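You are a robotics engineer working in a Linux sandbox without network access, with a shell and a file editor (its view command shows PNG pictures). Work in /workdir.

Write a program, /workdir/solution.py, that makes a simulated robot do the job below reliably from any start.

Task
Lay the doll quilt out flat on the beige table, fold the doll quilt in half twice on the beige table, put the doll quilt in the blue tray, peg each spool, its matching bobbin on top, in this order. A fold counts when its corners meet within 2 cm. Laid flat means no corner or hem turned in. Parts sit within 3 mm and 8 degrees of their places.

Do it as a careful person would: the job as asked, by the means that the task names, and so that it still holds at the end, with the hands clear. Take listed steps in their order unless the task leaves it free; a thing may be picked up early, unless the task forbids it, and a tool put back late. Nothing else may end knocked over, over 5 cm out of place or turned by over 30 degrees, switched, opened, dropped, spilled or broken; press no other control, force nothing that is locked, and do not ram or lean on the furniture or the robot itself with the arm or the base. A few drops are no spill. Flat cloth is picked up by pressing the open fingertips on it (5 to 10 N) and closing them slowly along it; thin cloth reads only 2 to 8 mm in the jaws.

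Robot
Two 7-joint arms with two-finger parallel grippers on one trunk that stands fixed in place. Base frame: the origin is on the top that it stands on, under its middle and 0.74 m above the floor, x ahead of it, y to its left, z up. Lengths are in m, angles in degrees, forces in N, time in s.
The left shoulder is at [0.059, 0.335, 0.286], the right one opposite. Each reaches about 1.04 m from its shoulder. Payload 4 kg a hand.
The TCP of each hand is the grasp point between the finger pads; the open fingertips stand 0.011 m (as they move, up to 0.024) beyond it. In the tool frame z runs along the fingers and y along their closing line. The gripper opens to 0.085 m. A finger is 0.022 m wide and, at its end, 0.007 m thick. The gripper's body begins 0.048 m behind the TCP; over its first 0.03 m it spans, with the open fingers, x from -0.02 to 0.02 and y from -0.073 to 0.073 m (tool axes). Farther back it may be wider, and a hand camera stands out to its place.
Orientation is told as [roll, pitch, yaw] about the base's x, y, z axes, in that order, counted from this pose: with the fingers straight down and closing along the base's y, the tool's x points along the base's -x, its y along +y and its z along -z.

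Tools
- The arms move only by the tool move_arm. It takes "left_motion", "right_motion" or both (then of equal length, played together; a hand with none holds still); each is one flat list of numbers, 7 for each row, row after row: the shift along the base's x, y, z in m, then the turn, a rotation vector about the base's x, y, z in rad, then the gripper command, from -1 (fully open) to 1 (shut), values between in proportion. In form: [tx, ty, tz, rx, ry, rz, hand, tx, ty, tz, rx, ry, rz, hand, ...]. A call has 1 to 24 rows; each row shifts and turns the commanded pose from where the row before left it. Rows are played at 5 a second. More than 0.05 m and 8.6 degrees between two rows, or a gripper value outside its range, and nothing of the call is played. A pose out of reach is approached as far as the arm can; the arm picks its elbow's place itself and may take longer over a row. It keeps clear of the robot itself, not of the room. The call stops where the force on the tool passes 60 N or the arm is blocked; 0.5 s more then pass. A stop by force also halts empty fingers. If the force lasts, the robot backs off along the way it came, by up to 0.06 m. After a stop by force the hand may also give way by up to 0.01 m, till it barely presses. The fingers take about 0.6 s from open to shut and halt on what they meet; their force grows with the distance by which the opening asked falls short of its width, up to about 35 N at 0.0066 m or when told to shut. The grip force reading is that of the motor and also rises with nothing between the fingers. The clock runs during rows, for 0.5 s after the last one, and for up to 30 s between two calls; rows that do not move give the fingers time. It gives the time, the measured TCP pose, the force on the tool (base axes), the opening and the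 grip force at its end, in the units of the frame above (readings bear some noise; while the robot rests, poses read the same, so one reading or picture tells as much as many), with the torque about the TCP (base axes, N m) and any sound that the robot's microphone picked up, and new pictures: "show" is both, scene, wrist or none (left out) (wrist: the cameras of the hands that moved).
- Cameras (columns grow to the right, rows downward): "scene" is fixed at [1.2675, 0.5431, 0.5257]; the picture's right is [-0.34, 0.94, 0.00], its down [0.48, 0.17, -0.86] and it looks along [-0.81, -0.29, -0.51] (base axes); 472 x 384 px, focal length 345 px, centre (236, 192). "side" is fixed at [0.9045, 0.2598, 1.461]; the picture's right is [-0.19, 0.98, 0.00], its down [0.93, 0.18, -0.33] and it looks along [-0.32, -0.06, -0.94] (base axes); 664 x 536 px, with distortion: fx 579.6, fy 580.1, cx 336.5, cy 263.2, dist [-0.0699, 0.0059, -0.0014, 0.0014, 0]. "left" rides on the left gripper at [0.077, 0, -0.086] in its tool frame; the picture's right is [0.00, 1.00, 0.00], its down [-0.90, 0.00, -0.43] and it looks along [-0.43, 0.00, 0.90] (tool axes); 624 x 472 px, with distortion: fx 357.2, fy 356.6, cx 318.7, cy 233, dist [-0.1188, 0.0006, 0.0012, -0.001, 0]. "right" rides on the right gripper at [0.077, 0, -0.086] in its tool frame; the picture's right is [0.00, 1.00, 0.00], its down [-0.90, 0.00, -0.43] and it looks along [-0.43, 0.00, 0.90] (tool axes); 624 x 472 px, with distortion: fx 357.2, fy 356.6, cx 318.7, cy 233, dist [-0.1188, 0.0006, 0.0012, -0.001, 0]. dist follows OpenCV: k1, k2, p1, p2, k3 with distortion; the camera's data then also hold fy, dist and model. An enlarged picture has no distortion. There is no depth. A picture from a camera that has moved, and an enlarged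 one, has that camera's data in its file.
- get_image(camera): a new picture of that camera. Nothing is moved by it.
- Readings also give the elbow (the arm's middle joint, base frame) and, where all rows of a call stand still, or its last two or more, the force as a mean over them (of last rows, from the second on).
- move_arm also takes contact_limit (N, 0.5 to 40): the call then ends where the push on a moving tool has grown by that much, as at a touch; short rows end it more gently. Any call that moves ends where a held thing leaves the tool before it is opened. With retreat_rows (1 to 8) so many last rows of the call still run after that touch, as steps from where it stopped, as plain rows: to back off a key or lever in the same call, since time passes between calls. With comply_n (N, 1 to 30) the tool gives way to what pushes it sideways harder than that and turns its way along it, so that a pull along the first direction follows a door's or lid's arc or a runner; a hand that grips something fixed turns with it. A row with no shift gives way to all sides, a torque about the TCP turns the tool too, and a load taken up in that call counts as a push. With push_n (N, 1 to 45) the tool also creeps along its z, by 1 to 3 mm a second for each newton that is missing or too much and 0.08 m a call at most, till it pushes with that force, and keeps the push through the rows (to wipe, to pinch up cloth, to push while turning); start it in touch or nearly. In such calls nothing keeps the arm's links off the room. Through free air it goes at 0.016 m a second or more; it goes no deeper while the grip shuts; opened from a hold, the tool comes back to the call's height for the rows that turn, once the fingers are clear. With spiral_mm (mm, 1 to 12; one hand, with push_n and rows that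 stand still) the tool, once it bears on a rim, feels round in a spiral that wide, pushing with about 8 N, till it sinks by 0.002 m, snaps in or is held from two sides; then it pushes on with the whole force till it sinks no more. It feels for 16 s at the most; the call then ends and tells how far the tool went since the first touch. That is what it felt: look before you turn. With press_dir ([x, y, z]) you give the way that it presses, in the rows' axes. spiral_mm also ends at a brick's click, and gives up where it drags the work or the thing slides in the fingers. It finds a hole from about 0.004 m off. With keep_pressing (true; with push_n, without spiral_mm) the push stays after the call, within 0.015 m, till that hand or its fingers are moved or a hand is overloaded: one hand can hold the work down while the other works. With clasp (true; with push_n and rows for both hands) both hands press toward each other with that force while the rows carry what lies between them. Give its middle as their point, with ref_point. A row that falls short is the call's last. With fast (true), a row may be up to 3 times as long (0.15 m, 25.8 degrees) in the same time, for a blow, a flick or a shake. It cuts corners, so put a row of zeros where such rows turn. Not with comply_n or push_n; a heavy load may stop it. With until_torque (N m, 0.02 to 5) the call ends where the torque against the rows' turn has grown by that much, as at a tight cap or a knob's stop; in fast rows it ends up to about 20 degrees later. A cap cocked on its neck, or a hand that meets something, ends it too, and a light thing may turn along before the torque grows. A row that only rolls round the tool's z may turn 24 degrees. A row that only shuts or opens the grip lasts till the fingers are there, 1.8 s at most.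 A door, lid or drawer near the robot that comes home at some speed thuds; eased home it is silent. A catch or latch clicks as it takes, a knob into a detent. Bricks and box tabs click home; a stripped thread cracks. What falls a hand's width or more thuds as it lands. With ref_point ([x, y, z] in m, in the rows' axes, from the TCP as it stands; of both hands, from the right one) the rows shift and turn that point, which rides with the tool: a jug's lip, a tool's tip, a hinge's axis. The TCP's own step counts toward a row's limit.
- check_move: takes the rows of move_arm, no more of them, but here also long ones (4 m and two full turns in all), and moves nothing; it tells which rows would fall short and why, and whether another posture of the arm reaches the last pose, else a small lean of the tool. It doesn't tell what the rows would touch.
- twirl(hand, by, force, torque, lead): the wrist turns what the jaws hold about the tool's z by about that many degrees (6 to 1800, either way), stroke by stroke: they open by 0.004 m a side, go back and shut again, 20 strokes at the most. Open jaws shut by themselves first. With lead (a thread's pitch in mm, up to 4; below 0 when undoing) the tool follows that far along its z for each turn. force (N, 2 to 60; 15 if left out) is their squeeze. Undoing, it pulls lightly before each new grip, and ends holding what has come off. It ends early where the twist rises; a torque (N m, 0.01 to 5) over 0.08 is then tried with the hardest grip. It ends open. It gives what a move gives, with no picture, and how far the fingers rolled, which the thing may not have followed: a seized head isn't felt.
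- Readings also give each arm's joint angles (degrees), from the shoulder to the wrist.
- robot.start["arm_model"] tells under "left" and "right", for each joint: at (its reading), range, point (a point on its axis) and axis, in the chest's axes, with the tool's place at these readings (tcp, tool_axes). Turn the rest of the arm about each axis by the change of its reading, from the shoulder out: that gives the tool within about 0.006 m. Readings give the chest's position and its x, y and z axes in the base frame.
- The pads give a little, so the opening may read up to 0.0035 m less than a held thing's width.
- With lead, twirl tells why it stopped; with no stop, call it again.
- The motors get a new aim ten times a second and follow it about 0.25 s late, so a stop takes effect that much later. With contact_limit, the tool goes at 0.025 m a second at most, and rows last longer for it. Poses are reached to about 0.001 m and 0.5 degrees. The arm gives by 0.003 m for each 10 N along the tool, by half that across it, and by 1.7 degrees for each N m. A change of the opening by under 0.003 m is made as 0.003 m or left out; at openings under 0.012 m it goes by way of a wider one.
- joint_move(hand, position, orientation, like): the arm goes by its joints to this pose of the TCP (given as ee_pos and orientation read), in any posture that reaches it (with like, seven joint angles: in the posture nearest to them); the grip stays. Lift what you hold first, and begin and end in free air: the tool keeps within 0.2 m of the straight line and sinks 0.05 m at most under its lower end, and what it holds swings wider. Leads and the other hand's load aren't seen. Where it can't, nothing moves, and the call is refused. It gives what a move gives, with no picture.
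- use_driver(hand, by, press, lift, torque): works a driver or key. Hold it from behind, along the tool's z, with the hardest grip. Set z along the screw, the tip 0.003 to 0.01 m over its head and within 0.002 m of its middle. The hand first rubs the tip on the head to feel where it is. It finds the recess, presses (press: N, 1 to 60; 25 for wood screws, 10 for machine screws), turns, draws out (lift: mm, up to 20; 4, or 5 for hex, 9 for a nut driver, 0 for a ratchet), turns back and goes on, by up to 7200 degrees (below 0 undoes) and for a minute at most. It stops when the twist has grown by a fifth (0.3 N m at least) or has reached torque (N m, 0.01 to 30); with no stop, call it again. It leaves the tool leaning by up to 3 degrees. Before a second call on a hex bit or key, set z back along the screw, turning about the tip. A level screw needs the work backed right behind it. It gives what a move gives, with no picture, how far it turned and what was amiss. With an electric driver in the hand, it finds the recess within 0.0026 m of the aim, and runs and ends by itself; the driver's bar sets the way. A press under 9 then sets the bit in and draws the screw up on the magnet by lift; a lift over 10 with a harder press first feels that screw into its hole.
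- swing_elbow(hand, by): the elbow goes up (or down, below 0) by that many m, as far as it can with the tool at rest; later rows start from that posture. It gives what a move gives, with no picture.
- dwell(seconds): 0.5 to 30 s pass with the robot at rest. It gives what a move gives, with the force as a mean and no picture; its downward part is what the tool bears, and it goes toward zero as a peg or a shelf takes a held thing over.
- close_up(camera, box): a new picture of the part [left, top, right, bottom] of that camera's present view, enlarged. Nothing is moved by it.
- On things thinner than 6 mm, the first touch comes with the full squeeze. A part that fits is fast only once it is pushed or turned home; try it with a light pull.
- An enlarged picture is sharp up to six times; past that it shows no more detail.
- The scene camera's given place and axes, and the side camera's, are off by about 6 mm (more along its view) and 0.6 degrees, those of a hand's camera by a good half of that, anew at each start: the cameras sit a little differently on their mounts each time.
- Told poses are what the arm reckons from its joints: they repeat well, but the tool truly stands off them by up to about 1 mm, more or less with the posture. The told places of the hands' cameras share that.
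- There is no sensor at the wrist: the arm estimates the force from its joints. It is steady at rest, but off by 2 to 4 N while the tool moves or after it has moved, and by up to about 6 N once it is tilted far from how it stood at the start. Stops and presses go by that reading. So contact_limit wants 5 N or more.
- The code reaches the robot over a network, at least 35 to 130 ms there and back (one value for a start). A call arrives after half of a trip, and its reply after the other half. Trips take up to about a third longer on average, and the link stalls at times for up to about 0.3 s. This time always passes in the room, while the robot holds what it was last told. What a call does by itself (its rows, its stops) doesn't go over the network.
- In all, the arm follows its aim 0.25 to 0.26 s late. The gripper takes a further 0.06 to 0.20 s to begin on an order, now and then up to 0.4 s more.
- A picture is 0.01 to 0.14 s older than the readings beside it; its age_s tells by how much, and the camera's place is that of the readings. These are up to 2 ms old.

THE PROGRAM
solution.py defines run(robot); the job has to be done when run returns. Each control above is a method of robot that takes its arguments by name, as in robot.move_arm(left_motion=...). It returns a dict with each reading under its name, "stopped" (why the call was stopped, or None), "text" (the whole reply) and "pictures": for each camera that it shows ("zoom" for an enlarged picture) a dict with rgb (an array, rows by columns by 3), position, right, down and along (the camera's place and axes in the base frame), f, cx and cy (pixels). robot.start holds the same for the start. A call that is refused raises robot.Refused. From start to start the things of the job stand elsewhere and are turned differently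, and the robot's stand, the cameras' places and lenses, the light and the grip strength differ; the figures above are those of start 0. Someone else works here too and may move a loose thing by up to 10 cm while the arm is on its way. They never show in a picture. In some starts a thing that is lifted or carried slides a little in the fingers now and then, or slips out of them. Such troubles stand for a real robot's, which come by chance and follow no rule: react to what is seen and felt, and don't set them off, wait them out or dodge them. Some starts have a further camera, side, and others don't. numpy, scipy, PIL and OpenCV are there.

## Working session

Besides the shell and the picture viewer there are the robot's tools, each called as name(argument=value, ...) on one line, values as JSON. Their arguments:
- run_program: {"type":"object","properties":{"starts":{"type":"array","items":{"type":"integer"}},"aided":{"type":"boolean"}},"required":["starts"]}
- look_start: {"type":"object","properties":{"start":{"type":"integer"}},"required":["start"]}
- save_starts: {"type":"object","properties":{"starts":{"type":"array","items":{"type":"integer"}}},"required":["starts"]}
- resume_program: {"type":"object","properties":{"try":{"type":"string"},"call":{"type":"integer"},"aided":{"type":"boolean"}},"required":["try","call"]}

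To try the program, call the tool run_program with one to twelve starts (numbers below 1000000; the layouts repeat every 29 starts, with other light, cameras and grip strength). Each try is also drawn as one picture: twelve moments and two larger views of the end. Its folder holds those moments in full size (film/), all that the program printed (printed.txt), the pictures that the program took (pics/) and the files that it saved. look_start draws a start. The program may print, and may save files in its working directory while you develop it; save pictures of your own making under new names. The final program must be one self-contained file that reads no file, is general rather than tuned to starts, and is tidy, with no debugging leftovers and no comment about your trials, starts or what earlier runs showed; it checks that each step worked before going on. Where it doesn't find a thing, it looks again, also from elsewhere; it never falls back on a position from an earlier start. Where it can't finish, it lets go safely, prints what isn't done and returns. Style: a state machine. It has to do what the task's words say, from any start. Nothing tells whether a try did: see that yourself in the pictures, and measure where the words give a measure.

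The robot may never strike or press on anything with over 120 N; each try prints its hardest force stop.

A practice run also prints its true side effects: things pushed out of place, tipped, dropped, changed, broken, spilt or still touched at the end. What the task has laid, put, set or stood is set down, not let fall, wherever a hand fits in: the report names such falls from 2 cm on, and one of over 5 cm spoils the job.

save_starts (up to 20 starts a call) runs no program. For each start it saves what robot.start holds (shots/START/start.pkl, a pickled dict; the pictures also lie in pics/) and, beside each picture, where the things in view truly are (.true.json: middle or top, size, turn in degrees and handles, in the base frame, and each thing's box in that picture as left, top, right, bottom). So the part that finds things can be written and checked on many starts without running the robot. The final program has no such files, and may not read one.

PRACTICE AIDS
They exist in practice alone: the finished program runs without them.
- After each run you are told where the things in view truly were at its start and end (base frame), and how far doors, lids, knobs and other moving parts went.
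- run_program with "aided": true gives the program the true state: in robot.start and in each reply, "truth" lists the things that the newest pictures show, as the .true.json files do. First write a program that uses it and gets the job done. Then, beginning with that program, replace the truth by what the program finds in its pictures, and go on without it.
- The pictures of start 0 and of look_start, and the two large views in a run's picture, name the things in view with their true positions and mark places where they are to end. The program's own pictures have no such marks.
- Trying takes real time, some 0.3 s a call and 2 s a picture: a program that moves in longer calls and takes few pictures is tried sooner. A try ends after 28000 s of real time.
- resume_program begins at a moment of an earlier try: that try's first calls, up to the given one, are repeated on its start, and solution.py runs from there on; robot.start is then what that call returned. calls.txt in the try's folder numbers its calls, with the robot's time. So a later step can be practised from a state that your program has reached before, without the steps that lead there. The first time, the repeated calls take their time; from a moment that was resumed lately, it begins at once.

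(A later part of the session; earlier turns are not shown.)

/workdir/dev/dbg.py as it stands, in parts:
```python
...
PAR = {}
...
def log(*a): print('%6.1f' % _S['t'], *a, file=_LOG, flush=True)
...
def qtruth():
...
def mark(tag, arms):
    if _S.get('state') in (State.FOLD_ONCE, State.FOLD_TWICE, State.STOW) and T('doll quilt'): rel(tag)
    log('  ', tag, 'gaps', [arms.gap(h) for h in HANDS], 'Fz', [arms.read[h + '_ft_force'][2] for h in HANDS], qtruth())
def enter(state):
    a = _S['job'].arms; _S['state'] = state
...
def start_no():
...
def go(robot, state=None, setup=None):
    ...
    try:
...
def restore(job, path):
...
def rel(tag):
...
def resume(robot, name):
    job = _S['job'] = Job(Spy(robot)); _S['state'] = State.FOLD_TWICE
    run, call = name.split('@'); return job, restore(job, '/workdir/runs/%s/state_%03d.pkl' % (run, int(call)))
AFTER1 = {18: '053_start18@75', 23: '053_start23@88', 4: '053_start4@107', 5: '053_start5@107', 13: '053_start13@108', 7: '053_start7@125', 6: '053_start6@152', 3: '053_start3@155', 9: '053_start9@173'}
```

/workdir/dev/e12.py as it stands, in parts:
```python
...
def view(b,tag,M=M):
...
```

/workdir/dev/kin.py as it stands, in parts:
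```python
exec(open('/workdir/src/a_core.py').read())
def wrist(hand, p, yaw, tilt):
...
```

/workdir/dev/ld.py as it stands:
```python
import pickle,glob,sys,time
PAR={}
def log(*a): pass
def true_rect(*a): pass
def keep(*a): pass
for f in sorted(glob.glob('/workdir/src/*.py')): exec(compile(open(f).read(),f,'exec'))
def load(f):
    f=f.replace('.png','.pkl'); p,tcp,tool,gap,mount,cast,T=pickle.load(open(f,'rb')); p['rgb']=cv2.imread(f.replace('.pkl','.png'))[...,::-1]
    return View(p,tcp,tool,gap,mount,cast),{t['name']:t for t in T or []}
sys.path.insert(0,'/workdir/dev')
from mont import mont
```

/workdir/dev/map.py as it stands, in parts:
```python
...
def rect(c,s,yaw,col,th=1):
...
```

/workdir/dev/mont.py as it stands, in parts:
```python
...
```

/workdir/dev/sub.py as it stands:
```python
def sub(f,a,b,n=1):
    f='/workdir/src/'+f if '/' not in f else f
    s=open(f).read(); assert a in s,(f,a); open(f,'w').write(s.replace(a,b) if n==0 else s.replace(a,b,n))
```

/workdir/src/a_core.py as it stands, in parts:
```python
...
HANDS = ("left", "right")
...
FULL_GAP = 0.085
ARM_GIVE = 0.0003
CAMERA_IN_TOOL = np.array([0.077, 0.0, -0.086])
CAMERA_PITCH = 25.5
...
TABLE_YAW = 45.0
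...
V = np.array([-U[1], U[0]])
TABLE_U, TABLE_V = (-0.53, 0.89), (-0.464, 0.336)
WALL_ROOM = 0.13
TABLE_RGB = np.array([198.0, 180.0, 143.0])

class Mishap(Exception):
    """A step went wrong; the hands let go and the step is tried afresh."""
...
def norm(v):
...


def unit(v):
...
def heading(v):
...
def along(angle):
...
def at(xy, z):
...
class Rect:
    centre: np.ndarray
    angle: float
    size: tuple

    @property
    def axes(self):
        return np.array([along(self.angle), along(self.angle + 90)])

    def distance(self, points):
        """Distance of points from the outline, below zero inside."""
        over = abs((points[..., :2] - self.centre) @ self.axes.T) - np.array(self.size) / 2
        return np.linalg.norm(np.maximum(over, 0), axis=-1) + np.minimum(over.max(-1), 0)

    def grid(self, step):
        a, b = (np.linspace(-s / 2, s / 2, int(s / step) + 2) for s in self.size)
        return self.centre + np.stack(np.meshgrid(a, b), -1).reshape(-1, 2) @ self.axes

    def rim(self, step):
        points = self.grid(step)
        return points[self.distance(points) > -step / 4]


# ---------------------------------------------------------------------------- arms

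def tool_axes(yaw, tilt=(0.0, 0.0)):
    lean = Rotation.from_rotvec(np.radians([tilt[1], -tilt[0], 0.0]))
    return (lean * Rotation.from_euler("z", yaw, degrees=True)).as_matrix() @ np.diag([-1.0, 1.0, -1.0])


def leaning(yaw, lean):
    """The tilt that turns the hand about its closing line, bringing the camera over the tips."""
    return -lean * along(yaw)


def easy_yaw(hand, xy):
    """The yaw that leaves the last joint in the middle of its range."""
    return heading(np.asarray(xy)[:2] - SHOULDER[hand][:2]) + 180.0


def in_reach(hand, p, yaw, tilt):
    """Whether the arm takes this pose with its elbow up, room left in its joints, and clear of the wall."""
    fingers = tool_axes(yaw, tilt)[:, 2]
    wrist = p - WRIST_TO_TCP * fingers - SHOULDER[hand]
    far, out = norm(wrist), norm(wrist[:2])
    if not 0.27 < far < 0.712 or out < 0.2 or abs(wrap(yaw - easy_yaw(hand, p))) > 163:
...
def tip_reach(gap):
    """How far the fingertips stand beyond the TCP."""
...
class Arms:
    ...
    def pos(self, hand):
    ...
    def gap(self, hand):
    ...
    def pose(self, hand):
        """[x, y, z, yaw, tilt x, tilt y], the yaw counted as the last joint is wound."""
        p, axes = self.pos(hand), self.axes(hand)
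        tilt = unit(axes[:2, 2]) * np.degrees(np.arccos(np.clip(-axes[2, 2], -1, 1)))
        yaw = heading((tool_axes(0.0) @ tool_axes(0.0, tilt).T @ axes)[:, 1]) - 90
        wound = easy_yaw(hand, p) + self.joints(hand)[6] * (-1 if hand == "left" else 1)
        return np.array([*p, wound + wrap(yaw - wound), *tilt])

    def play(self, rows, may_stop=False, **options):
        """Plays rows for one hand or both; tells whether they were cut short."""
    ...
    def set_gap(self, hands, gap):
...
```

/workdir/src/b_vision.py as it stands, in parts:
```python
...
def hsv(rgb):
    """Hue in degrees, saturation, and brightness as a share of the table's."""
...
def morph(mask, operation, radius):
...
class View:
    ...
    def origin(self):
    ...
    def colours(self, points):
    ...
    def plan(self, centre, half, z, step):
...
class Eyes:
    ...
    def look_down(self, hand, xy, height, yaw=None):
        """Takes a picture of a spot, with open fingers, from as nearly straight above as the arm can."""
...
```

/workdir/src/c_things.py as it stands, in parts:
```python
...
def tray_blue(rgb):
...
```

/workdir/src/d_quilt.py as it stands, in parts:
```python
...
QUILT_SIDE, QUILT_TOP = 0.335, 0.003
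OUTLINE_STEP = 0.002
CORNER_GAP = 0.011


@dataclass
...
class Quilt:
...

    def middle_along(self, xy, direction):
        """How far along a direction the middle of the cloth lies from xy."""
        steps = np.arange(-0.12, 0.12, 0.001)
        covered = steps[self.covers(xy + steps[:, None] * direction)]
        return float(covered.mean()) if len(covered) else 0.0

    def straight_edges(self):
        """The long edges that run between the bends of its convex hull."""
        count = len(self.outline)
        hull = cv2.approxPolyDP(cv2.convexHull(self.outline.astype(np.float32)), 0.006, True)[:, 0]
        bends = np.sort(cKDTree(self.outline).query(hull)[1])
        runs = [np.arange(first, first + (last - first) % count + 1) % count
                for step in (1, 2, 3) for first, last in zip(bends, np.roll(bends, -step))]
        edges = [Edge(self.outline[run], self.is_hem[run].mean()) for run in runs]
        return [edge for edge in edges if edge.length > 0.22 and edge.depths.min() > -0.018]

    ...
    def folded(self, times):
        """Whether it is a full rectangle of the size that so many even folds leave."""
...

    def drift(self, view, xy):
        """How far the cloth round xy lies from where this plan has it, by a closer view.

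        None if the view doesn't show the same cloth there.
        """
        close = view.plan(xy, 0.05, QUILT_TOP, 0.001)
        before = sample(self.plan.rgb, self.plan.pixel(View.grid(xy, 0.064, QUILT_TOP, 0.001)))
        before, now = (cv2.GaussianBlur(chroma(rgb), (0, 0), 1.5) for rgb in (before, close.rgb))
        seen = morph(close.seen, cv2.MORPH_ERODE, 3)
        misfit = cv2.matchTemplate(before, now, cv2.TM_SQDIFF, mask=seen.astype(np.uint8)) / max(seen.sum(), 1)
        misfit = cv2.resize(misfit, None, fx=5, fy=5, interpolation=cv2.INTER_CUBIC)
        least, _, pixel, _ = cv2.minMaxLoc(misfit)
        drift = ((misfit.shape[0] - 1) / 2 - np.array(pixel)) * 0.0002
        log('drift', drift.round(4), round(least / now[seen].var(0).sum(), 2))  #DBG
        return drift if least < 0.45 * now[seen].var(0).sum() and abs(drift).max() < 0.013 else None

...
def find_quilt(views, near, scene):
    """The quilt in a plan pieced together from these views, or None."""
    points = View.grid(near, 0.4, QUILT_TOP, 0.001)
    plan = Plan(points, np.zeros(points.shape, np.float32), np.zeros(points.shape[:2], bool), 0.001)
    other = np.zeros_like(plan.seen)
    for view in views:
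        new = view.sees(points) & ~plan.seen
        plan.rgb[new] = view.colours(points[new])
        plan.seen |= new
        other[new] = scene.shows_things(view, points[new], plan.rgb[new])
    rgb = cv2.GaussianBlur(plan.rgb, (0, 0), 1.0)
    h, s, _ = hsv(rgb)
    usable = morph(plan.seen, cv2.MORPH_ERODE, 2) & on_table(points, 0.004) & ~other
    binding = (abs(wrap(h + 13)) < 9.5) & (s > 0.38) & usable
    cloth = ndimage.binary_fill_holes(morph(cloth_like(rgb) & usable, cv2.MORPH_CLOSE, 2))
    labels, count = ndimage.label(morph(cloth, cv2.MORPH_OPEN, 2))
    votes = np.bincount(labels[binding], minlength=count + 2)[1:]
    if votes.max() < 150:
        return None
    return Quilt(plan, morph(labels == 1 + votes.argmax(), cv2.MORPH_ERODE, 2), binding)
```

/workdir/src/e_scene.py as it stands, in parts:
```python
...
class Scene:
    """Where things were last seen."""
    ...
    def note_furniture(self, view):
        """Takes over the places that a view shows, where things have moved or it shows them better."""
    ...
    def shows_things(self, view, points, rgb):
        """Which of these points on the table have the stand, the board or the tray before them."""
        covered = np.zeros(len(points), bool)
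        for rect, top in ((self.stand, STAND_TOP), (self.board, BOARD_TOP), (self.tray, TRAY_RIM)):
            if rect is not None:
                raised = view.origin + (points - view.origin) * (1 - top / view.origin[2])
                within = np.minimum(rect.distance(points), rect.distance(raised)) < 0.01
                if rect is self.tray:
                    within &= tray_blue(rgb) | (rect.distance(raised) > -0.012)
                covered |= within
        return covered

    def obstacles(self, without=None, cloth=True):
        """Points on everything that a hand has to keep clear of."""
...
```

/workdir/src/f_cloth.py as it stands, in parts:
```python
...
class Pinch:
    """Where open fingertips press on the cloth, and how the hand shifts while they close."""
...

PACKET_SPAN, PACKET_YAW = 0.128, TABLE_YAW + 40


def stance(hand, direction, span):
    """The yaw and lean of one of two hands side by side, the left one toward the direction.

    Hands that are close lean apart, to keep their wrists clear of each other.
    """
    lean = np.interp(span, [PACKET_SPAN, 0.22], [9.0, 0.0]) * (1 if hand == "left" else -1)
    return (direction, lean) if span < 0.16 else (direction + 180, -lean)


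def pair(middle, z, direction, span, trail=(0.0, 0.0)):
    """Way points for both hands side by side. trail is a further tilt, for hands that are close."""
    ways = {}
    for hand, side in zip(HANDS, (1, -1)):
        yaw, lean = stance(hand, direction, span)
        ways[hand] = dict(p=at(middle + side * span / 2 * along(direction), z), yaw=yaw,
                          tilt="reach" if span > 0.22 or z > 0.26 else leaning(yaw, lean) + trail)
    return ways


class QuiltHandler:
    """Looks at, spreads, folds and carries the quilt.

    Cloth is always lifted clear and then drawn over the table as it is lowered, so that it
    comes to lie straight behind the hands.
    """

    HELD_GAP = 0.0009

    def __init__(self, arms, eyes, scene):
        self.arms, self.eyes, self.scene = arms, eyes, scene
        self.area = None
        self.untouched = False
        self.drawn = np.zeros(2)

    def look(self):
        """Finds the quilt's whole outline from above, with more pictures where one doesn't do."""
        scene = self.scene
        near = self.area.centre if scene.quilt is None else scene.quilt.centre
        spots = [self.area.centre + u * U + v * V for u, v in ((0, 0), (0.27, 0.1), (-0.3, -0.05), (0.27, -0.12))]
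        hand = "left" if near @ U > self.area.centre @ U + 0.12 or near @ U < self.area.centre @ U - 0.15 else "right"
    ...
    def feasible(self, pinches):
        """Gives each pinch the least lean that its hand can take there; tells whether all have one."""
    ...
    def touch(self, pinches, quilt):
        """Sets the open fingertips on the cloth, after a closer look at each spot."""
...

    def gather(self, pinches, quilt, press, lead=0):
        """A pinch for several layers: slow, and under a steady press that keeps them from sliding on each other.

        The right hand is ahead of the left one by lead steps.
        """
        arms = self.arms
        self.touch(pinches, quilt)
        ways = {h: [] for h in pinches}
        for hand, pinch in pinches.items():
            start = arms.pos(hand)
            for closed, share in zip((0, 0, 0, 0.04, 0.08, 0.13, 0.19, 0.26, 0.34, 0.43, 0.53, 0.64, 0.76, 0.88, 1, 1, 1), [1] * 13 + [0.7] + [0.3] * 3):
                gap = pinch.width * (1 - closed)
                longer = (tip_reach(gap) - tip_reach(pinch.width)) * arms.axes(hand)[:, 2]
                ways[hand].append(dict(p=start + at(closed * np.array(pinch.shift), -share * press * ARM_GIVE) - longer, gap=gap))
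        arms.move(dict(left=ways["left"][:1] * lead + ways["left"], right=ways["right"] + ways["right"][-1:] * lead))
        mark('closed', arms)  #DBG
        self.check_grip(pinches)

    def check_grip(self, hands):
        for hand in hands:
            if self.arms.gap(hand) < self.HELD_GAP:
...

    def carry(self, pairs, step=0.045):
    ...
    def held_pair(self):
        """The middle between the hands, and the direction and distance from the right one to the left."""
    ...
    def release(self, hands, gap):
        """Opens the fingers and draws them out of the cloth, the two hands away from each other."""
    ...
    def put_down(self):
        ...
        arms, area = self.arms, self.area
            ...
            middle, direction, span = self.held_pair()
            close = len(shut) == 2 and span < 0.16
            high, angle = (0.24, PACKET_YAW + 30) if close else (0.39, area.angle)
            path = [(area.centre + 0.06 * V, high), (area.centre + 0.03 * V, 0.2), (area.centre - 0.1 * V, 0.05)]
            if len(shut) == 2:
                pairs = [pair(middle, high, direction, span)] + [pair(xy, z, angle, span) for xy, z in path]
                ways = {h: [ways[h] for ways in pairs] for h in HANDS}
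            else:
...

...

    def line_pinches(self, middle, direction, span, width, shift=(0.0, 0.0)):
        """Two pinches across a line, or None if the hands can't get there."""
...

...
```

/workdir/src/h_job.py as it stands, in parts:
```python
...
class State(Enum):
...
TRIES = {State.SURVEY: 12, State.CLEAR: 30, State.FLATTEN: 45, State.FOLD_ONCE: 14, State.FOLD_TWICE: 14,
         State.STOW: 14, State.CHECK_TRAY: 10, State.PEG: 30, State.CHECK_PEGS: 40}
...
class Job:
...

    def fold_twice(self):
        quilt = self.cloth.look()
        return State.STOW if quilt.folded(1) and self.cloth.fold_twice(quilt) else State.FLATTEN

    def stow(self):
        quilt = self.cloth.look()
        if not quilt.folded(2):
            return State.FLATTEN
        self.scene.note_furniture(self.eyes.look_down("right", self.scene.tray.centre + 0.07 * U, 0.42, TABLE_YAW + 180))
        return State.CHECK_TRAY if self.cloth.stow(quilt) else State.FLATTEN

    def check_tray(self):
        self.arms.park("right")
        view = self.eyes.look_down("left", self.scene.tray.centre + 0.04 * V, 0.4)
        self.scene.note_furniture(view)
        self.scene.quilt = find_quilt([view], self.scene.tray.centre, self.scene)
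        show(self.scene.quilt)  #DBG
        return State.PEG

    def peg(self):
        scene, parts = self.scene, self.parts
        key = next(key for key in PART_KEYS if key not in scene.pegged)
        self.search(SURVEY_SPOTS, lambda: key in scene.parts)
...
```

```bash
cd /workdir && cat runs/062_start23/log.txt runs/063_start23/log.txt | grep -E "RUV|quilt area" | cut -c1-200; python3 dev/mont.py /tmp/m.png 3 520 393 runs/063_start23/v006_left.png runs/063_start23/q006.jpg runs/062_start23/q007.jpg
```

```text
 181.7 quilt area 0.480 flat False box [0.165  0.3363] 45.3 hem 0.67 Q [(419, -441, 1), (421, -444, 1), (424, -112, 5), (410, -113, 1)] open 0.49 top 0.017 pair 15 all 332
 203.8 RUV touch    [(419, -441, 1), (422, -445, 1), (424, -112, 5), (410, -113, 1)] all 333 top 17 R [343.0, -374.0] 13 gap 0.0853
 205.6 RUV slid     [(419, -486, -16), (421, -493, -15), (429, -166, 6), (414, -164, 1)] all 329 top 17 R [343.0, -430.0] 12 gap 0.0853
 210.7 RUV under    [(419, -486, -16), (421, -492, -16), (429, -166, 6), (414, -164, 1)] all 329 top 17 R [344.0, -457.0] 3 gap 0.0853
 212.3 RUV raised   [(416, -497, 4), (419, -501, 5), (429, -166, 6), (414, -164, 1)] all 337 top 27 R [343.0, -453.0] 50 gap 0.0853
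 214.7 RUV shut     [(416, -496, 6), (419, -499, 5), (429, -166, 6), (414, -164, 1)] all 335 top 28 R [343.0, -489.0] 29 gap 0.002
 216.7 RUV phi60    [(386, -450, 108), (392, -453, 112), (429, -168, 6), (415, -165, 1)] all 309 top 142 R [343.0, -414.0] 144 gap 0.002
 218.7 RUV phi100   [(417, -313, 152), (419, -309, 132), (429, -168, 6), (415, -165, 1)] all 211 top 159 R [344.0, -302.0] 164 gap 0.002
 220.3 RUV phi140   [(412, -199, 96), (405, -180, 79), (429, -168, 6), (415, -165, 1)] all 101 top 113 R [342.0, -209.0] 116 gap 0.002
 221.8 RUV phi180   [(416, -171, 21), (412, -158, 9), (429, -168, 4), (415, -165, 1)] all 22 top 37 R [343.0, -176.0] 36 gap 0.002
 223.5 RUV open     [(416, -167, 11), (413, -158, 8), (429, -168, 5), (415, -165, 1)] all 19 top 25 R [343.0, -176.0] 36 gap 0.0401
 225.4 RUV out      [(416, -167, 11), (413, -158, 9), (429, -168, 5), (415, -165, 1)] all 19 top 21 R [343.0, -125.0] 97 gap 0.0401
 228.3 quilt area 0.247 flat False box [0.1702 0.171 ] 44.7 hem 0.51 Q [(416, -167, 11), (413, -158, 9), (429, -168, 5), (415, -165, 1)] open 0.26 top 0.021 pair 15 all 19
 229.4 quilt area 0.247 flat False box [0.1707 0.1711] 45.0 hem 0.52 Q [(416, -167, 11), (413, -158, 9), (429, -168, 5), (415, -165, 1)] open 0.26 top 0.021 pair 15 all 19
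 237.2 RUV touch    [(416, -167, 11), (413, -158, 8), (429, -168, 5), (415, -165, 1)] all 19 top 21 R [344.0, -245.0] 13 gap 0.0853
 241.0 RUV slid     [(416, -343, 11), (414, -334, 8), (430, -344, 4), (415, -340, 1)] all 19 top 19 R [343.0, -421.0] 13 gap 0.0853
 246.2 RUV under    [(417, -344, 11), (414, -334, 8), (430, -344, 4), (415, -340, 1)] all 19 top 18 R [343.0, -458.0] 3 gap 0.0853
 247.9 RUV raised   [(416, -343, 11), (414, -334, 8), (430, -344, 4), (415, -340, 1)] all 19 top 32 R [344.0, -454.0] 51 gap 0.0853
 250.2 RUV shut     [(419, -341, 11), (416, -332, 8), (430, -342, 3), (415, -339, 1)] all 18 top 29 R [342.0, -491.0] 29 gap 0.0031
 253.2 RUV hang     [(418, -349, 85), (417, -355, 74), (418, -360, 74), (409, -366, 76)] all 21 top 246 R [344.0, -352.0] 247 gap 0.0031
 256.1 RUV over     [(21, -194, 77), (19, -197, 61), (23, -200, 60), (28, -206, 60)] all 22 top 234 R [27.0, -262.0] 234 gap 0.0031
 258.6 RUV lay      [(34, -187, 10), (34, -188, 9), (43, -193, 6), (43, -202, 5)] all 18 top 134 R [87.0, -280.0] 134 gap 0.0031
 260.3 RUV lay      [(34, -184, 16), (24, -182, 11), (35, -182, 6), (40, -192, 5)] all 20 top 52 R [149.0, -300.0] 52 gap 0.0031
 261.7 RUV open     [(34, -184, 16), (25, -183, 11), (35, -182, 6), (40, -192, 5)] all 19 top 37 R [149.0, -300.0] 52 gap 0.0354
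 264.4 RUV out      [(35, -185, 16), (25, -183, 11), (35, -182, 6), (40, -192, 5)] all 19 top 25 R [188.0, -311.0] 132 gap 0.0354
 272.5 quilt area 0.232 flat False box [0.1791 0.1719] 27.0 hem 0.53 Q [(35, -185, 16), (25, -183, 11), (35, -182, 6), (40, -192, 5)] open 0.26 top 0.025 pair 11 all 19
```

View /tmp/m.png

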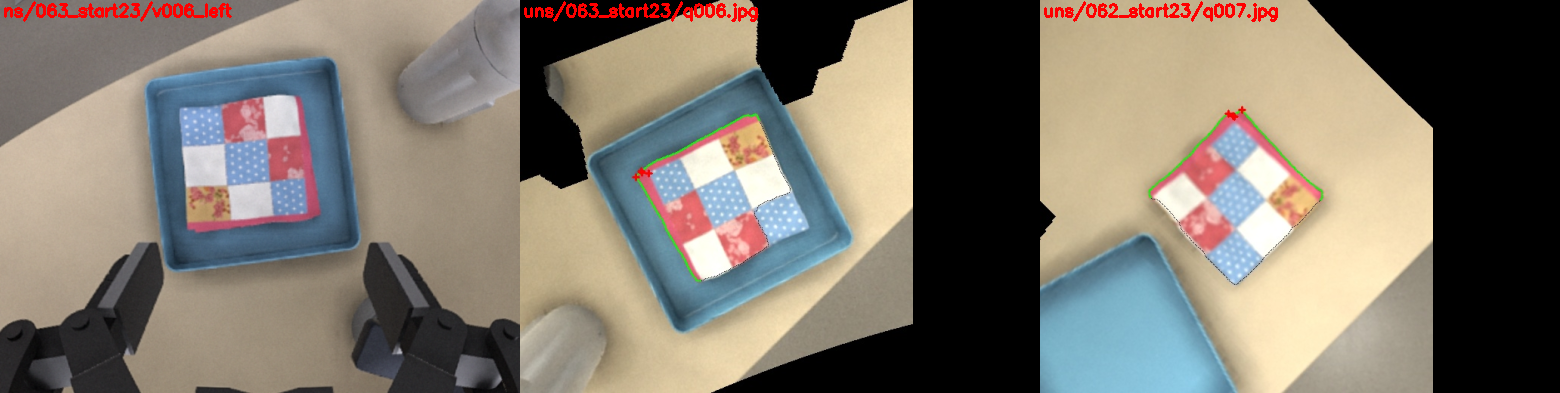

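```bash
cd /workdir && cat > dev/t_blue.py <<'E'
exec(open('dev/ld.py').read())
for d in sorted(glob.glob('runs/053_start*'))+['runs/063_start23']:
  for hand in ('right','left'):
    for f in sorted(glob.glob(d+'/v*_%s.pkl'%hand))[::-1]:
        v,T=load(f)
        if v.origin[2]<0.35 or 'blue tray' not in T or 'doll quilt' not in T: continue
        t=T['blue tray']; tr=Rect(np.array(t['centre'][:2]),t['yaw'],(0.215,0.215)); q=T['doll quilt']
        P=v.plan(tr.centre,0.17,0.003,0.002); h,s,val=hsv(cv2.GaussianBlur(P.rgb,(0,0),0.7)); m=(tr.distance(P.points)<0)&P.seen&(abs(h-205)<25)&(s>0.15)
        if '063' in d: m&=tr.distance(P.points)>-0.015
        P2=v.plan(q['centre'],0.08,0.005,0.002); h2,s2,v2=hsv(cv2.GaussianBlur(P2.rgb,(0,0),0.7)); m2=P2.seen&(abs(h2-210)<25)&(s2>0.2)
        m2=morph(m2,cv2.MORPH_ERODE,2)
        if m.sum()<500 or m2.sum()<100: continue
        pc=lambda a:np.percentile(a,[2,50,98]).round(2)
        print(f[5:],'tray h',pc(h[m]),'s',pc(s[m]),'| patch h',pc(h2[m2]),'s',pc(s2[m2]));break
E
python3 dev/t_blue.py
```

```text
053_start0/v038_right.pkl tray h [194.4  195.3  196.26] s [0.33 0.34 0.36] | patch h [204.83 206.44 207.91] s [0.22 0.26 0.28]
053_start0/v059_left.pkl tray h [193.59 195.83 206.3 ] s [0.21 0.34 0.37] | patch h [194.24 195.67 198.34] s [0.32 0.34 0.37]
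053_start1/v033_right.pkl tray h [194.18 195.83 199.58] s [0.36 0.38 0.4 ] | patch h [205.29 207.32 209.14] s [0.24 0.29 0.31]
053_start1/v051_left.pkl tray h [194.65 197.14 206.11] s [0.22 0.35 0.37] | patch h [195.18 196.76 198.64] s [0.33 0.34 0.37]
053_start13/v033_left.pkl tray h [193.72 197.07 211.92] s [0.21 0.35 0.38] | patch h [194.31 197.6  200.23] s [0.34 0.35 0.38]
053_start18/v036_right.pkl tray h [195.39 196.22 198.81] s [0.35 0.36 0.37] | patch h [207.17 208.41 209.99] s [0.24 0.28 0.3 ]
053_start18/v064_left.pkl tray h [195.68 197.51 207.38] s [0.22 0.34 0.37] | patch h [196.44 197.58 198.8 ] s [0.32 0.34 0.36]
053_start2/v057_right.pkl tray h [195.02 196.02 199.09] s [0.36 0.37 0.4 ] | patch h [205.95 207.91 209.68] s [0.24 0.3  0.33]
053_start23/v025_right.pkl tray h [195.99 197.04 200.04] s [0.37 0.38 0.4 ] | patch h [206.73 207.93 209.34] s [0.23 0.31 0.34]
053_start23/v028_left.pkl tray h [195.74 198.4  212.65] s [0.18 0.35 0.39] | patch h [196.51 198.58 208.82] s [0.22 0.35 0.39]
053_start3/v040_right.pkl tray h [193.75 195.31 197.81] s [0.32 0.34 0.37] | patch h [205.78 208.   209.74] s [0.21 0.28 0.31]
053_start3/v043_left.pkl tray h [193.63 197.24 211.59] s [0.19 0.33 0.38] | patch h [193.8  198.44 209.51] s [0.25 0.32 0.37]
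053_start4/v023_right.pkl tray h [196.   197.46 200.31] s [0.36 0.37 0.41] | patch h [208.09 209.51 210.89] s [0.25 0.3  0.32]
053_start4/v033_left.pkl tray h [194.3  196.81 205.42] s [0.23 0.35 0.42] | patch h [194.34 196.51 201.28] s [0.33 0.34 0.42]
053_start5/v059_right.pkl tray h [192.8  194.44 196.47] s [0.33 0.34 0.38] | patch h [204.87 206.71 207.79] s [0.21 0.27 0.29]
053_start6/v025_right.pkl tray h [194.24 195.92 199.36] s [0.36 0.38 0.41] | patch h [205.66 207.56 209.71] s [0.25 0.3  0.33]
053_start6/v041_left.pkl tray h [193.68 196.38 203.73] s [0.24 0.34 0.38] | patch h [194.06 196.38 200.  ] s [0.31 0.34 0.37]
053_start7/v053_right.pkl tray h [193.63 195.27 197.01] s [0.32 0.33 0.38] | patch h [205.26 207.26 208.75] s [0.22 0.27 0.3 ]
053_start7/v060_left.pkl tray h [192.53 195.18 200.88] s [0.23 0.33 0.38] | patch h [193.38 196.44 199.28] s [0.31 0.33 0.4 ]
053_start9/v071_right.pkl tray h [194.82 195.6  198.97] s [0.35 0.36 0.39] | patch h [205.94 207.07 208.14] s [0.24 0.29 0.31]
063_start23/v001_right.pkl tray h [197.23 198.81 200.59] s [0.38 0.39 0.41] | patch h [207.8  208.95 210.09] s [0.24 0.3  0.33]
063_start23/v006_left.pkl tray h [197.89 199.81 202.13] s [0.31 0.37 0.42] | patch h [197.83 207.29 209.4 ] s [0.21 0.33 0.4 ]
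```

```bash
cd /workdir && cp -r src bak/src_063 && cat > /tmp/ed.py <<'E'
exec(open('dev/sub.py').read())
def cut(f, a, b, new=''):
    f='/workdir/src/'+f; s=open(f).read(); i=s.index(a); j=s.index(b,i) if b else len(s); open(f,'w').write(s[:i]+new+s[j:])
# core
sub('a_core.py','''TABLE_U, TABLE_V = (-0.53, 0.89), (-0.464, 0.336)
''','''TABLE_U, TABLE_V = (-0.53, 0.89), (-0.464, 0.336)
FRONT_EDGE = -0.476
''')
sub('a_core.py','''def leaning(yaw, lean):''','''def attitude(axes):
    """The yaw and tilt that give these tool axes."""
    tilt = unit(axes[:2, 2]) * np.degrees(np.arccos(np.clip(-axes[2, 2], -1, 1)))
    return heading((tool_axes(0.0) @ tool_axes(0.0, tilt).T @ axes)[:, 1]) - 90, tilt


def leaning(yaw, lean):''')
sub('a_core.py','''        p, axes = self.pos(hand), self.axes(hand)
        tilt = unit(axes[:2, 2]) * np.degrees(np.arccos(np.clip(-axes[2, 2], -1, 1)))
        yaw = heading((tool_axes(0.0) @ tool_axes(0.0, tilt).T @ axes)[:, 1]) - 90
''','''        p, (yaw, tilt) = self.pos(hand), attitude(self.axes(hand))
''')
sub('a_core.py','ARM_GIVE = 0.0003\n','')
# quilt
cut('d_quilt.py','    def middle_along','    def straight_edges')
sub('d_quilt.py','''    def drift(self, view, xy):
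        """How far the cloth round xy lies from where this plan has it, by a closer view.

        None if the view doesn't show the same cloth there.
        """
        close = view.plan(xy, 0.05, QUILT_TOP, 0.001)''','''    def drift(self, view, xy, slid=(0.0, 0.0)):
        """How far the cloth round xy lies from where this plan has it once it is slid so far, by a closer view.

        None if the view doesn't show the same cloth there.
        """
        close = view.plan(xy + slid, 0.05, QUILT_TOP, 0.001)''')
sub('d_quilt.py','''        plan.rgb[new] = view.colours(points[new])
        plan.seen |= new
        other[new] = scene.shows_things(view, points[new], plan.rgb[new])
''','''        rgb = view.colours(points)
        plan.rgb[new] = rgb[new]
        plan.seen |= new
        other[new] = scene.shows_things(view, points[new], cv2.GaussianBlur(rgb, (0, 0), 1.5)[new])
''')
sub('e_scene.py','''                if rect is self.tray:
                    within &= tray_blue(rgb) | (rect.distance(raised) > -0.012)
''','''                if rect is self.tray:
                    blue, hue = within & tray_blue(rgb), hsv(rgb)[0]
                    if blue.any():
                        blue &= hue < np.percentile(hue[blue], 30) + PATCH_HUE_GAP
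                    within &= blue | (rect.distance(raised) > -0.012)
''')
sub('d_quilt.py','CORNER_GAP = 0.011\n','CORNER_GAP = 0.011\nPATCH_HUE_GAP = 6.0\n')
# cloth
cut('f_cloth.py','PACKET_SPAN, PACKET_YAW','class QuiltHandler','''def stance(hand, direction, span):
    """The yaw and lean of one of two hands side by side, the left one toward the direction.

    Hands that are close lean apart, to keep their wrists clear of each other.
    """
    return direction + 180, np.interp(span, [0.13, 0.22], [9.0, 0.0]) * (-1 if hand == "left" else 1)


def pair(middle, z, direction, span, **way):
    """Way points for both hands side by side."""
    ways = {}
    for hand, side in zip(HANDS, (1, -1)):
        yaw, lean = stance(hand, direction, span)
        ways[hand] = dict(p=at(middle + side * span / 2 * along(direction), z), yaw=yaw,
                          tilt="reach" if span > 0.22 or z > 0.26 else leaning(yaw, lean)) | way
    return ways


def by_faces(tip, toward, pitch, gap=0.0, lean=0.0):
    """The way point of a hand that takes cloth by its two faces.

    The fingers are pitched toward a direction, one of them above the other; tip is the lower one's.
    """
    axes = tool_axes(0.0, pitch * along(toward)) @ tool_axes(0.0).T @ tool_axes(toward + 90, leaning(toward + 90, lean))
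    yaw, tilt = attitude(axes)
    return dict(p=tip - axes @ [0, gap / 2, tip_reach(gap)], yaw=yaw, tilt=tilt, gap=gap)


def all_in_reach(hand, ways):
    return all(in_reach(hand, way["p"], way["yaw"], way["tilt"]) for way in ways)


''')
sub('f_cloth.py','''    Cloth is always lifted clear and then drawn over the table as it is lowered, so that it
    comes to lie straight behind the hands.
    """

    HELD_GAP = 0.0009
''','''    Cloth is always lifted clear and then drawn over the table as it is lowered, so that it
    comes to lie straight behind the hands. One layer is pinched up from above. Several layers
    would shift on each other that way, so they are slid over the table's front edge and taken
    by their faces.
    """

    HELD_GAP = 0.0009
    OVERHANG = 0.027
    PITCH = 45.0
''')
cut('f_cloth.py','    def gather(','    def check_grip')
sub('f_cloth.py','''            close = len(shut) == 2 and span < 0.16
            high, angle = (0.24, PACKET_YAW + 30) if close else (0.39, area.angle)
''','''            high = 0.39
''')
sub('f_cloth.py','''                pairs = [pair(middle, high, direction, span)] + [pair(xy, z, angle, span) for xy, z in path]
''','''                pairs = [pair(middle, high, direction, span)] + [pair(xy, z, area.angle, span) for xy, z in path]
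''')
cut('f_cloth.py','    def line_pinches',None,'''    @property
    def lane(self):
        """How far along the table the folded quilt's middle has to lie to pass by the tray."""
        return max(float((self.scene.tray.rim(0.01) @ U).max()) + QUILT_SIDE / 4 + 0.035, 0.3)

    def first_fold_pinches(self, quilt):
        """A pinch at either end of the quilt's middle line across the table, or None if the hands can't get there."""
        ends = quilt.corners.reshape(2, 2, 2).mean(1)
        direction = heading(ends[0] - ends[1])
        pinches = {h: Pinch(end - side * 0.0165 * along(direction), direction, 0.0, 0.05) for h, end, side in zip(HANDS, ends, (1, -1))}
        return pinches if self.feasible(pinches) else None

    def fold_once(self, quilt):
        """Lifts the flat quilt along its middle and lays the two halves down on each other, square to the front edge."""
        self.pinch(self.first_fold_pinches(quilt), quilt)
        middle, direction, span = self.held_pair()
        goal, angle = (self.lane - 0.07) * U + (FRONT_EDGE + QUILT_SIDE / 2 + 0.04) * V, heading(V)
        self.carry([pair(middle, 0.05, direction, span, yaw=direction), pair(middle + 0.04 * U, 0.2, direction, span, yaw=direction)]
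                   + [pair(goal + behind * U, z, angle, span, yaw=angle) for behind, z in
                      PAR.get('path1', ((0.21, 0.20), (0.18, 0.15), (0.07, 0.05), (0.03, 0.035), (0.0, 0.035)))], step=0.03)
        self.release(HANDS, 0.05)
        self.scene.quilt = None

    def press_on(self, quilt, spot):
        """Sets the right hand's open fingertips on the folded quilt; gives the spot as a closer look found it."""
        pinch = Pinch(spot, quilt.box.angle + 90, 0.0, FULL_GAP)
        if not self.feasible({"right": pinch}):
            raise Mishap("the right hand can't get onto the quilt")
        self.touch({"right": pinch}, quilt)
        return pinch.xy

    def slide(self, shift, turn=0.0):
        """Slides all layers together under the pressing fingertips, then lifts the hand off."""
        arms, count = self.arms, 2 + int(max(norm(shift) / 0.012, abs(turn) / 3))
        arms.play({"right": [[*shift / count, 0, 0, 0, np.radians(turn) / count, -1]] * count}, push_n=5)
        mark('slid', arms)  #DBG
        arms.go("right", dict(p=at(arms.pos("right"), 0.1)))

    def lined_up(self, quilt):
        """Whether the folded quilt lies in the lane, square to the front edge."""
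        box = quilt.box
        return abs(box.angle - TABLE_YAW) < 5 and -0.025 < box.centre @ U - self.lane < 0.03

    def line_up(self, quilt):
        box = quilt.box
        spot = self.press_on(quilt, box.centre)
        self.slide((self.lane - spot @ U) * U, TABLE_YAW - box.angle)

    def take_front_end(self, quilt):
        """Slides the folded quilt's front end over the table's edge and takes it by its faces.

        Gives the fingertips' place, the hand's sideways lean, and the quilt's corners once it is slid.
        """
        arms, corners, inward = self.arms, quilt.corners, quilt.box.axes[1]
        end = corners[2:].mean(0)
        spot = end + 0.075 * inward
        found = self.press_on(quilt, spot)
        shift = inward * (FRONT_EDGE - self.OVERHANG - (end + found - spot) @ V) / (inward @ V)
        self.slide(shift)
        drift = quilt.drift(self.eyes.look("right"), spot, shift + found - spot)
        if drift is None:
            raise Mishap("the quilt didn't slide along")
        moved = shift + found - spot + drift
        edge = (end + moved) @ U * U + FRONT_EDGE * V

        def way(inside, z, gap=FULL_GAP):
            return by_faces(at(edge + inside * V, z), heading(V), self.PITCH, gap, lean)

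        for lean in range(0, 31, 3):
            under = [way(-0.055, 0.04), way(-0.05, 0.0), way(-0.03, -0.035), way(-0.007, -0.035)]
            if all_in_reach("right", under):
                break
        log('TAKE lean', lean, 'lane', round(self.lane, 3), 'edge u', round(edge @ U, 3), 'end v', round((end + moved) @ V, 4))  #DBG
        try:
            arms.go("right", *under)
            mark('under', arms)  #DBG
            arms.go("right", way(-0.007, 0.005), way(0.0, 0.012), step=0.012)
        except Mishap:
            arms.go("right", way(-0.05, -0.01), way(-0.055, 0.06), may_stop=True)
            raise
        arms.go("right", *[way(0.002, 0.012, gap) for gap in (0.07, 0.055, 0.04, 0.028, 0.016, 0.008, 0.0, 0.0)])
        mark('shut', arms)  #DBG
        self.check_grip(["right"])
        return at(edge + 0.002 * V, 0.012), lean, corners + moved

    def swing(self, ways, step=0.025):
        self.arms.go("right", *ways, step=step)
        mark('swung', self.arms)  #DBG
        self.check_grip(["right"])

    def draw_out(self, away, rise):
        """Opens the fingers and draws them off the end of the cloth that they laid down."""
        arms = self.arms
        arms.set_gap(["right"], 0.038)
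        mark('open', arms)  #DBG
        p = arms.pos("right")
        arms.go("right", dict(p=p + at(0.035 * away, rise)), dict(p=p + at(0.045 * away, rise + 0.06)), step=0.015)
        mark('out', arms)  #DBG
        self.scene.quilt = None

    def fold_twice(self, quilt):
        """Turns the strip's front half over like a page, its open corner onto the far one."""
        start, lean, corners = self.take_front_end(quilt)
        far, near, inward = corners[0], corners[3], quilt.box.axes[1]
        goal = at(start[:2] + far - near - 2 * ((start[:2] - near) @ inward) * inward + PAR.get('o2', 0.0) * V, 0.016)
        log('TURN far', (far @ np.c_[U, V]).round(4), 'near', (near @ np.c_[U, V]).round(4), 'goal', (goal[:2] @ np.c_[U, V]).round(4))  #DBG
        radius = (start - goal) / 2
        self.swing([by_faces(goal + radius * (1 + np.cos(angle)) + [0, 0, 0.9 * norm(radius) * np.sin(angle)], heading(V),
                             np.clip(90 - np.degrees(angle), -35, self.PITCH), lean=lean * (1 - angle / np.pi))
                    for angle in np.radians(range(20, 181, 20))])
        self.draw_out(V, 0.01)

    def stow(self, quilt):
        """Lifts the packet by its second fold and lays it into the tray, square with the walls."""
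        tray, length = self.scene.tray, QUILT_SIDE / 2 - self.OVERHANG
        square = (tray.angle - TABLE_YAW + 45) % 90 - 45
        for toward in TABLE_YAW + square + np.array([180, 90, 270]):
            lay = [by_faces(at(tray.centre + (0.088 - ahead) * along(toward), z), toward, pitch) for ahead, z, pitch in
                   ((0.02, 0.214, 30), (0.015, 0.164, 30), (0.04, 0.139, 30), (0.08, 0.114, 35), (0.115, 0.079, 35),
                    (0.135, 0.049, 35), (0.145, 0.032, 35))]
            if all_in_reach("right", lay):
                break
        else:
            raise Mishap("the tray is out of reach")
        start, lean, _ = self.take_front_end(quilt)
        tail = start[:2] + length * V
        self.swing([by_faces(at(tail - length * np.cos(angle) * V, start[2] + (length + 0.01) * np.sin(angle)), heading(V),
                             min(90 - np.degrees(angle), self.PITCH), lean=lean) for angle in np.radians([20, 40, 60, 75])]
                   + [by_faces(at(tail - 0.02 * V, 0.222), heading(V), 0)], step=0.03)
        self.swing([by_faces(at((tail + tray.centre) / 2, 0.22), (heading(V) + toward) / 2, 10), lay[0]], step=0.035)
        self.swing(lay[1:])
        self.draw_out(-along(toward), 0.025)
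''')
# job
cut('h_job.py','    def fold_twice(self):','    def check_tray','''    def fold_twice(self):
        quilt = self.cloth.look()
        if not quilt.folded(1):
            return State.FLATTEN
        if not self.cloth.lined_up(quilt):
            self.cloth.line_up(quilt)
            return State.FOLD_TWICE
        self.cloth.fold_twice(quilt)
        return State.STOW

    def stow(self):
        self.scene.note_furniture(self.eyes.look_down("right", self.scene.tray.centre + 0.07 * U, 0.42, TABLE_YAW + 180))
        quilt = self.cloth.look()
        if not quilt.folded(2):
            return State.FLATTEN
        if not self.cloth.lined_up(quilt):
            self.cloth.line_up(quilt)
            return State.STOW
        self.cloth.stow(quilt)
        return State.CHECK_TRAY

''')
sub('../dev/dbg.py'.replace('../','/workdir/'),'''    if _S.get('state') in (State.FOLD_ONCE, State.FOLD_TWICE, State.STOW) and T('doll quilt'): rel(tag)
    log(''','''    if _S.get('state') in (State.FOLD_ONCE, State.FOLD_TWICE, State.STOW) and T('doll quilt'):
        return log('  ', tag, 'gaps', [arms.gap(h) for h in HANDS], 'R', (arms.pos('right')[:2] @ np.c_[U, V] * 1000).round().tolist(), round(arms.pos('right')[2] * 1000), qtruth())
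    log(''')
E
python3 /tmp/ed.py && cat > dev/r_f.py <<'E'

def run(robot):
    TRIES.update({State.FLATTEN: 0, State.FOLD_ONCE: 2, State.FOLD_TWICE: 3, State.STOW: 3, State.PEG: 0})
    PAR.update(tol=0.03)
    name = {23: '053_start23/state_079', 18: '053_start18/state_066'}[start_no()]
    go(robot, State.FOLD_ONCE, lambda job: restore(job, '/workdir/runs/%s.pkl' % name))
E
ls runs/053_start23/state_0[67]* runs/053_start18/state_06*; dev/build.sh r_f; cat > /tmp/t.py <<'E'
exec(open('dev/ld.py').read())
for lane in (0.3,0.33,0.36,0.38,0.42,0.46):
    edge=lane*U+FRONT_EDGE*V
    for lean in range(0,31,3):
        way=lambda i,z:by_faces(at(edge+i*V,z),135,45,FULL_GAP,lean)
        if all_in_reach('right',[way(-0.055,0.04),way(-0.05,0),way(-0.03,-0.035),way(-0.007,-0.035)]): break
    print(lane,lean,way(-0.005,-0.035), all_in_reach('right',[by_faces(at(edge+0.29*V,0.016),135,-35)]))
for cu in (-0.08,-0.03,0.02,0.09,0.19):
  for cv in (-0.35,-0.27,-0.15):
    o=[]
    for sq in (-40,-20,0,20,40):
        c=cu*U+cv*V
        for toward in 45+sq+np.array([180,90,270]):
            lay = [by_faces(at(c + (0.088 - ahead) * along(toward), z), toward, pitch) for ahead, z, pitch in
                   ((0.02, 0.214, 30), (0.015, 0.164, 30), (0.04, 0.139, 30), (0.08, 0.114, 35), (0.115, 0.079, 35),(0.135, 0.049, 35), (0.145, 0.032, 35))]
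            if all_in_reach('right',lay): o.append(toward-45-sq); break
        else: o.append(None)
    print(cu,cv,o)
v,T=load('runs/063_start23/v006_left.pkl'); sc=Scene(); sc.note_furniture(v); q=find_quilt([v],sc.tray.centre,sc); print(q.share,q.box)
E
python3 /tmp/t.py
```

```text
runs/053_start18/state_063.pkl
runs/053_start18/state_066.pkl
runs/053_start23/state_065.pkl
runs/053_start23/state_076.pkl
runs/053_start23/state_079.pkl
0.3 0 {'p': array([ 0.5365004 , -0.11223633,  0.00283021]), 'yaw': -135.0, 'tilt': array([-31.81980515,  31.81980515]), 'gap': 0.085} True
0.33 0 {'p': array([ 0.5577136 , -0.09102312,  0.00283021]), 'yaw': -135.0, 'tilt': array([-31.81980515,  31.81980515]), 'gap': 0.085} True
0.36 3 {'p': array([ 0.57851219, -0.07020946,  0.00281955]), 'yaw': -136.24287592340144, 'tilt': array([-29.43210134,  34.14410202]), 'gap': 0.085} True
0.38 6 {'p': array([ 0.59222577, -0.0564507 ,  0.0027876 ]), 'yaw': -137.48716441473013, 'tilt': array([-26.9821124 ,  36.40378116]), 'gap': 0.085} True
0.42 12 {'p': array([ 0.61961585, -0.0288805 ,  0.00266024]), 'yaw': -139.98566397752018, 'tilt': array([-21.89936235,  40.72395479]), 'gap': 0.085} True
0.46 18 {'p': array([ 0.6469647 , -0.00123364,  0.00244952]), 'yaw': -142.50701953881, 'tilt': array([-16.57900507,  44.76857767]), 'gap': 0.085} True
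-0.08 -0.35 [np.int64(180), np.int64(180), np.int64(180), np.int64(90), np.int64(90)]
-0.08 -0.27 [None, None, None, None, None]
-0.08 -0.15 [np.int64(270), np.int64(180), np.int64(180), np.int64(180), np.int64(180)]
-0.03 -0.35 [np.int64(180), np.int64(180), np.int64(180), np.int64(180), np.int64(90)]
-0.03 -0.27 [np.int64(180), np.int64(180), np.int64(180), np.int64(180), np.int64(180)]
-0.03 -0.15 [np.int64(180), np.int64(180), np.int64(180), np.int64(180), np.int64(180)]
0.02 -0.35 [np.int64(180), np.int64(180), np.int64(180), np.int64(180), np.int64(90)]
0.02 -0.27 [np.int64(180), np.int64(180), np.int64(180), np.int64(180), np.int64(180)]
0.02 -0.15 [np.int64(180), np.int64(180), np.int64(180), np.int64(180), np.int64(180)]
0.09 -0.35 [np.int64(180), np.int64(180), np.int64(180), np.int64(180), np.int64(180)]
0.09 -0.27 [np.int64(180), np.int64(180), np.int64(180), np.int64(180), np.int64(180)]
0.09 -0.15 [np.int64(180), np.int64(180), np.int64(180), np.int64(180), np.int64(180)]
0.19 -0.35 [np.int64(180), np.int64(180), np.int64(180), np.int64(180), np.int64(180)]
0.19 -0.27 [np.int64(180), np.int64(180), np.int64(180), np.int64(180), np.int64(180)]
0.19 -0.15 [np.int64(180), np.int64(180), np.int64(180), np.int64(180), np.int64(180)]
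0.2627311205168188 Rect(centre=array([ 0.26363278, -0.14135231]), angle=26.987821578979492, size=(np.float64(0.18172610473632814), np.float64(0.17445208740234375)))
```

resume_program(try="053_start23", call=79, aided=true)

```text
start 23: the program ran to its end; ended at 260 s after 50 calls; force stops 0; side effects: none; picture: runs/064_start23/film.png
truly, at the start (base frame, m): doll quilt middle [0.528, 0.452, 0.019], its own corners [[0.562, 0.46, 0.001], [0.578, 0.383, 0.001], [0.394, 0.448, 0.001], [0.484, 0.609, 0.001]], 31% lying open; beige table top [0.172, 0.082, 0.0], turned 45.0 degrees; basket top [0.254, -0.142, 0.004], turned 28.0 degrees; peg stand middle [0.678, 0.351, 0.042], turned 36.0 degrees; teal quilting spool middle [0.473, 0.231, 0.022], turned -85.0 degrees; teal bobbin middle [0.759, 0.156, 0.01], turned 28.0 degrees; orange quilting spool middle [0.789, 0.306, 0.03], turned 41.0 degrees; orange bobbin middle [0.793, 0.238, 0.014], turned 41.0 degrees; blue tray middle [0.254, -0.142, 0.02], turned 28.0 degrees
truly, at the end (base frame, m): doll quilt middle [0.26, -0.172, 0.019], its own corners [[0.184, -0.108, 0.008], [0.281, -0.21, 0.005], [0.296, -0.109, 0.005], [0.174, -0.122, 0.005]], 25% lying open; beige table top [0.172, 0.082, 0.0], turned 45.0 degrees; basket top [0.254, -0.142, 0.004], turned 28.0 degrees; peg stand middle [0.678, 0.351, 0.042], turned 36.0 degrees; teal quilting spool middle [0.72, 0.249, 0.03], turned -79.0 degrees; teal bobbin middle [0.759, 0.156, 0.01], turned 28.0 degrees; orange quilting spool middle [0.789, 0.306, 0.03], turned 41.0 degrees; orange bobbin middle [0.793, 0.238, 0.014], turned 41.0 degrees; blue tray middle [0.254, -0.142, 0.02], turned 28.0 degrees
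Not done: peg the spools and bobbins; see that the spools and bobbins sit on their pegs
```

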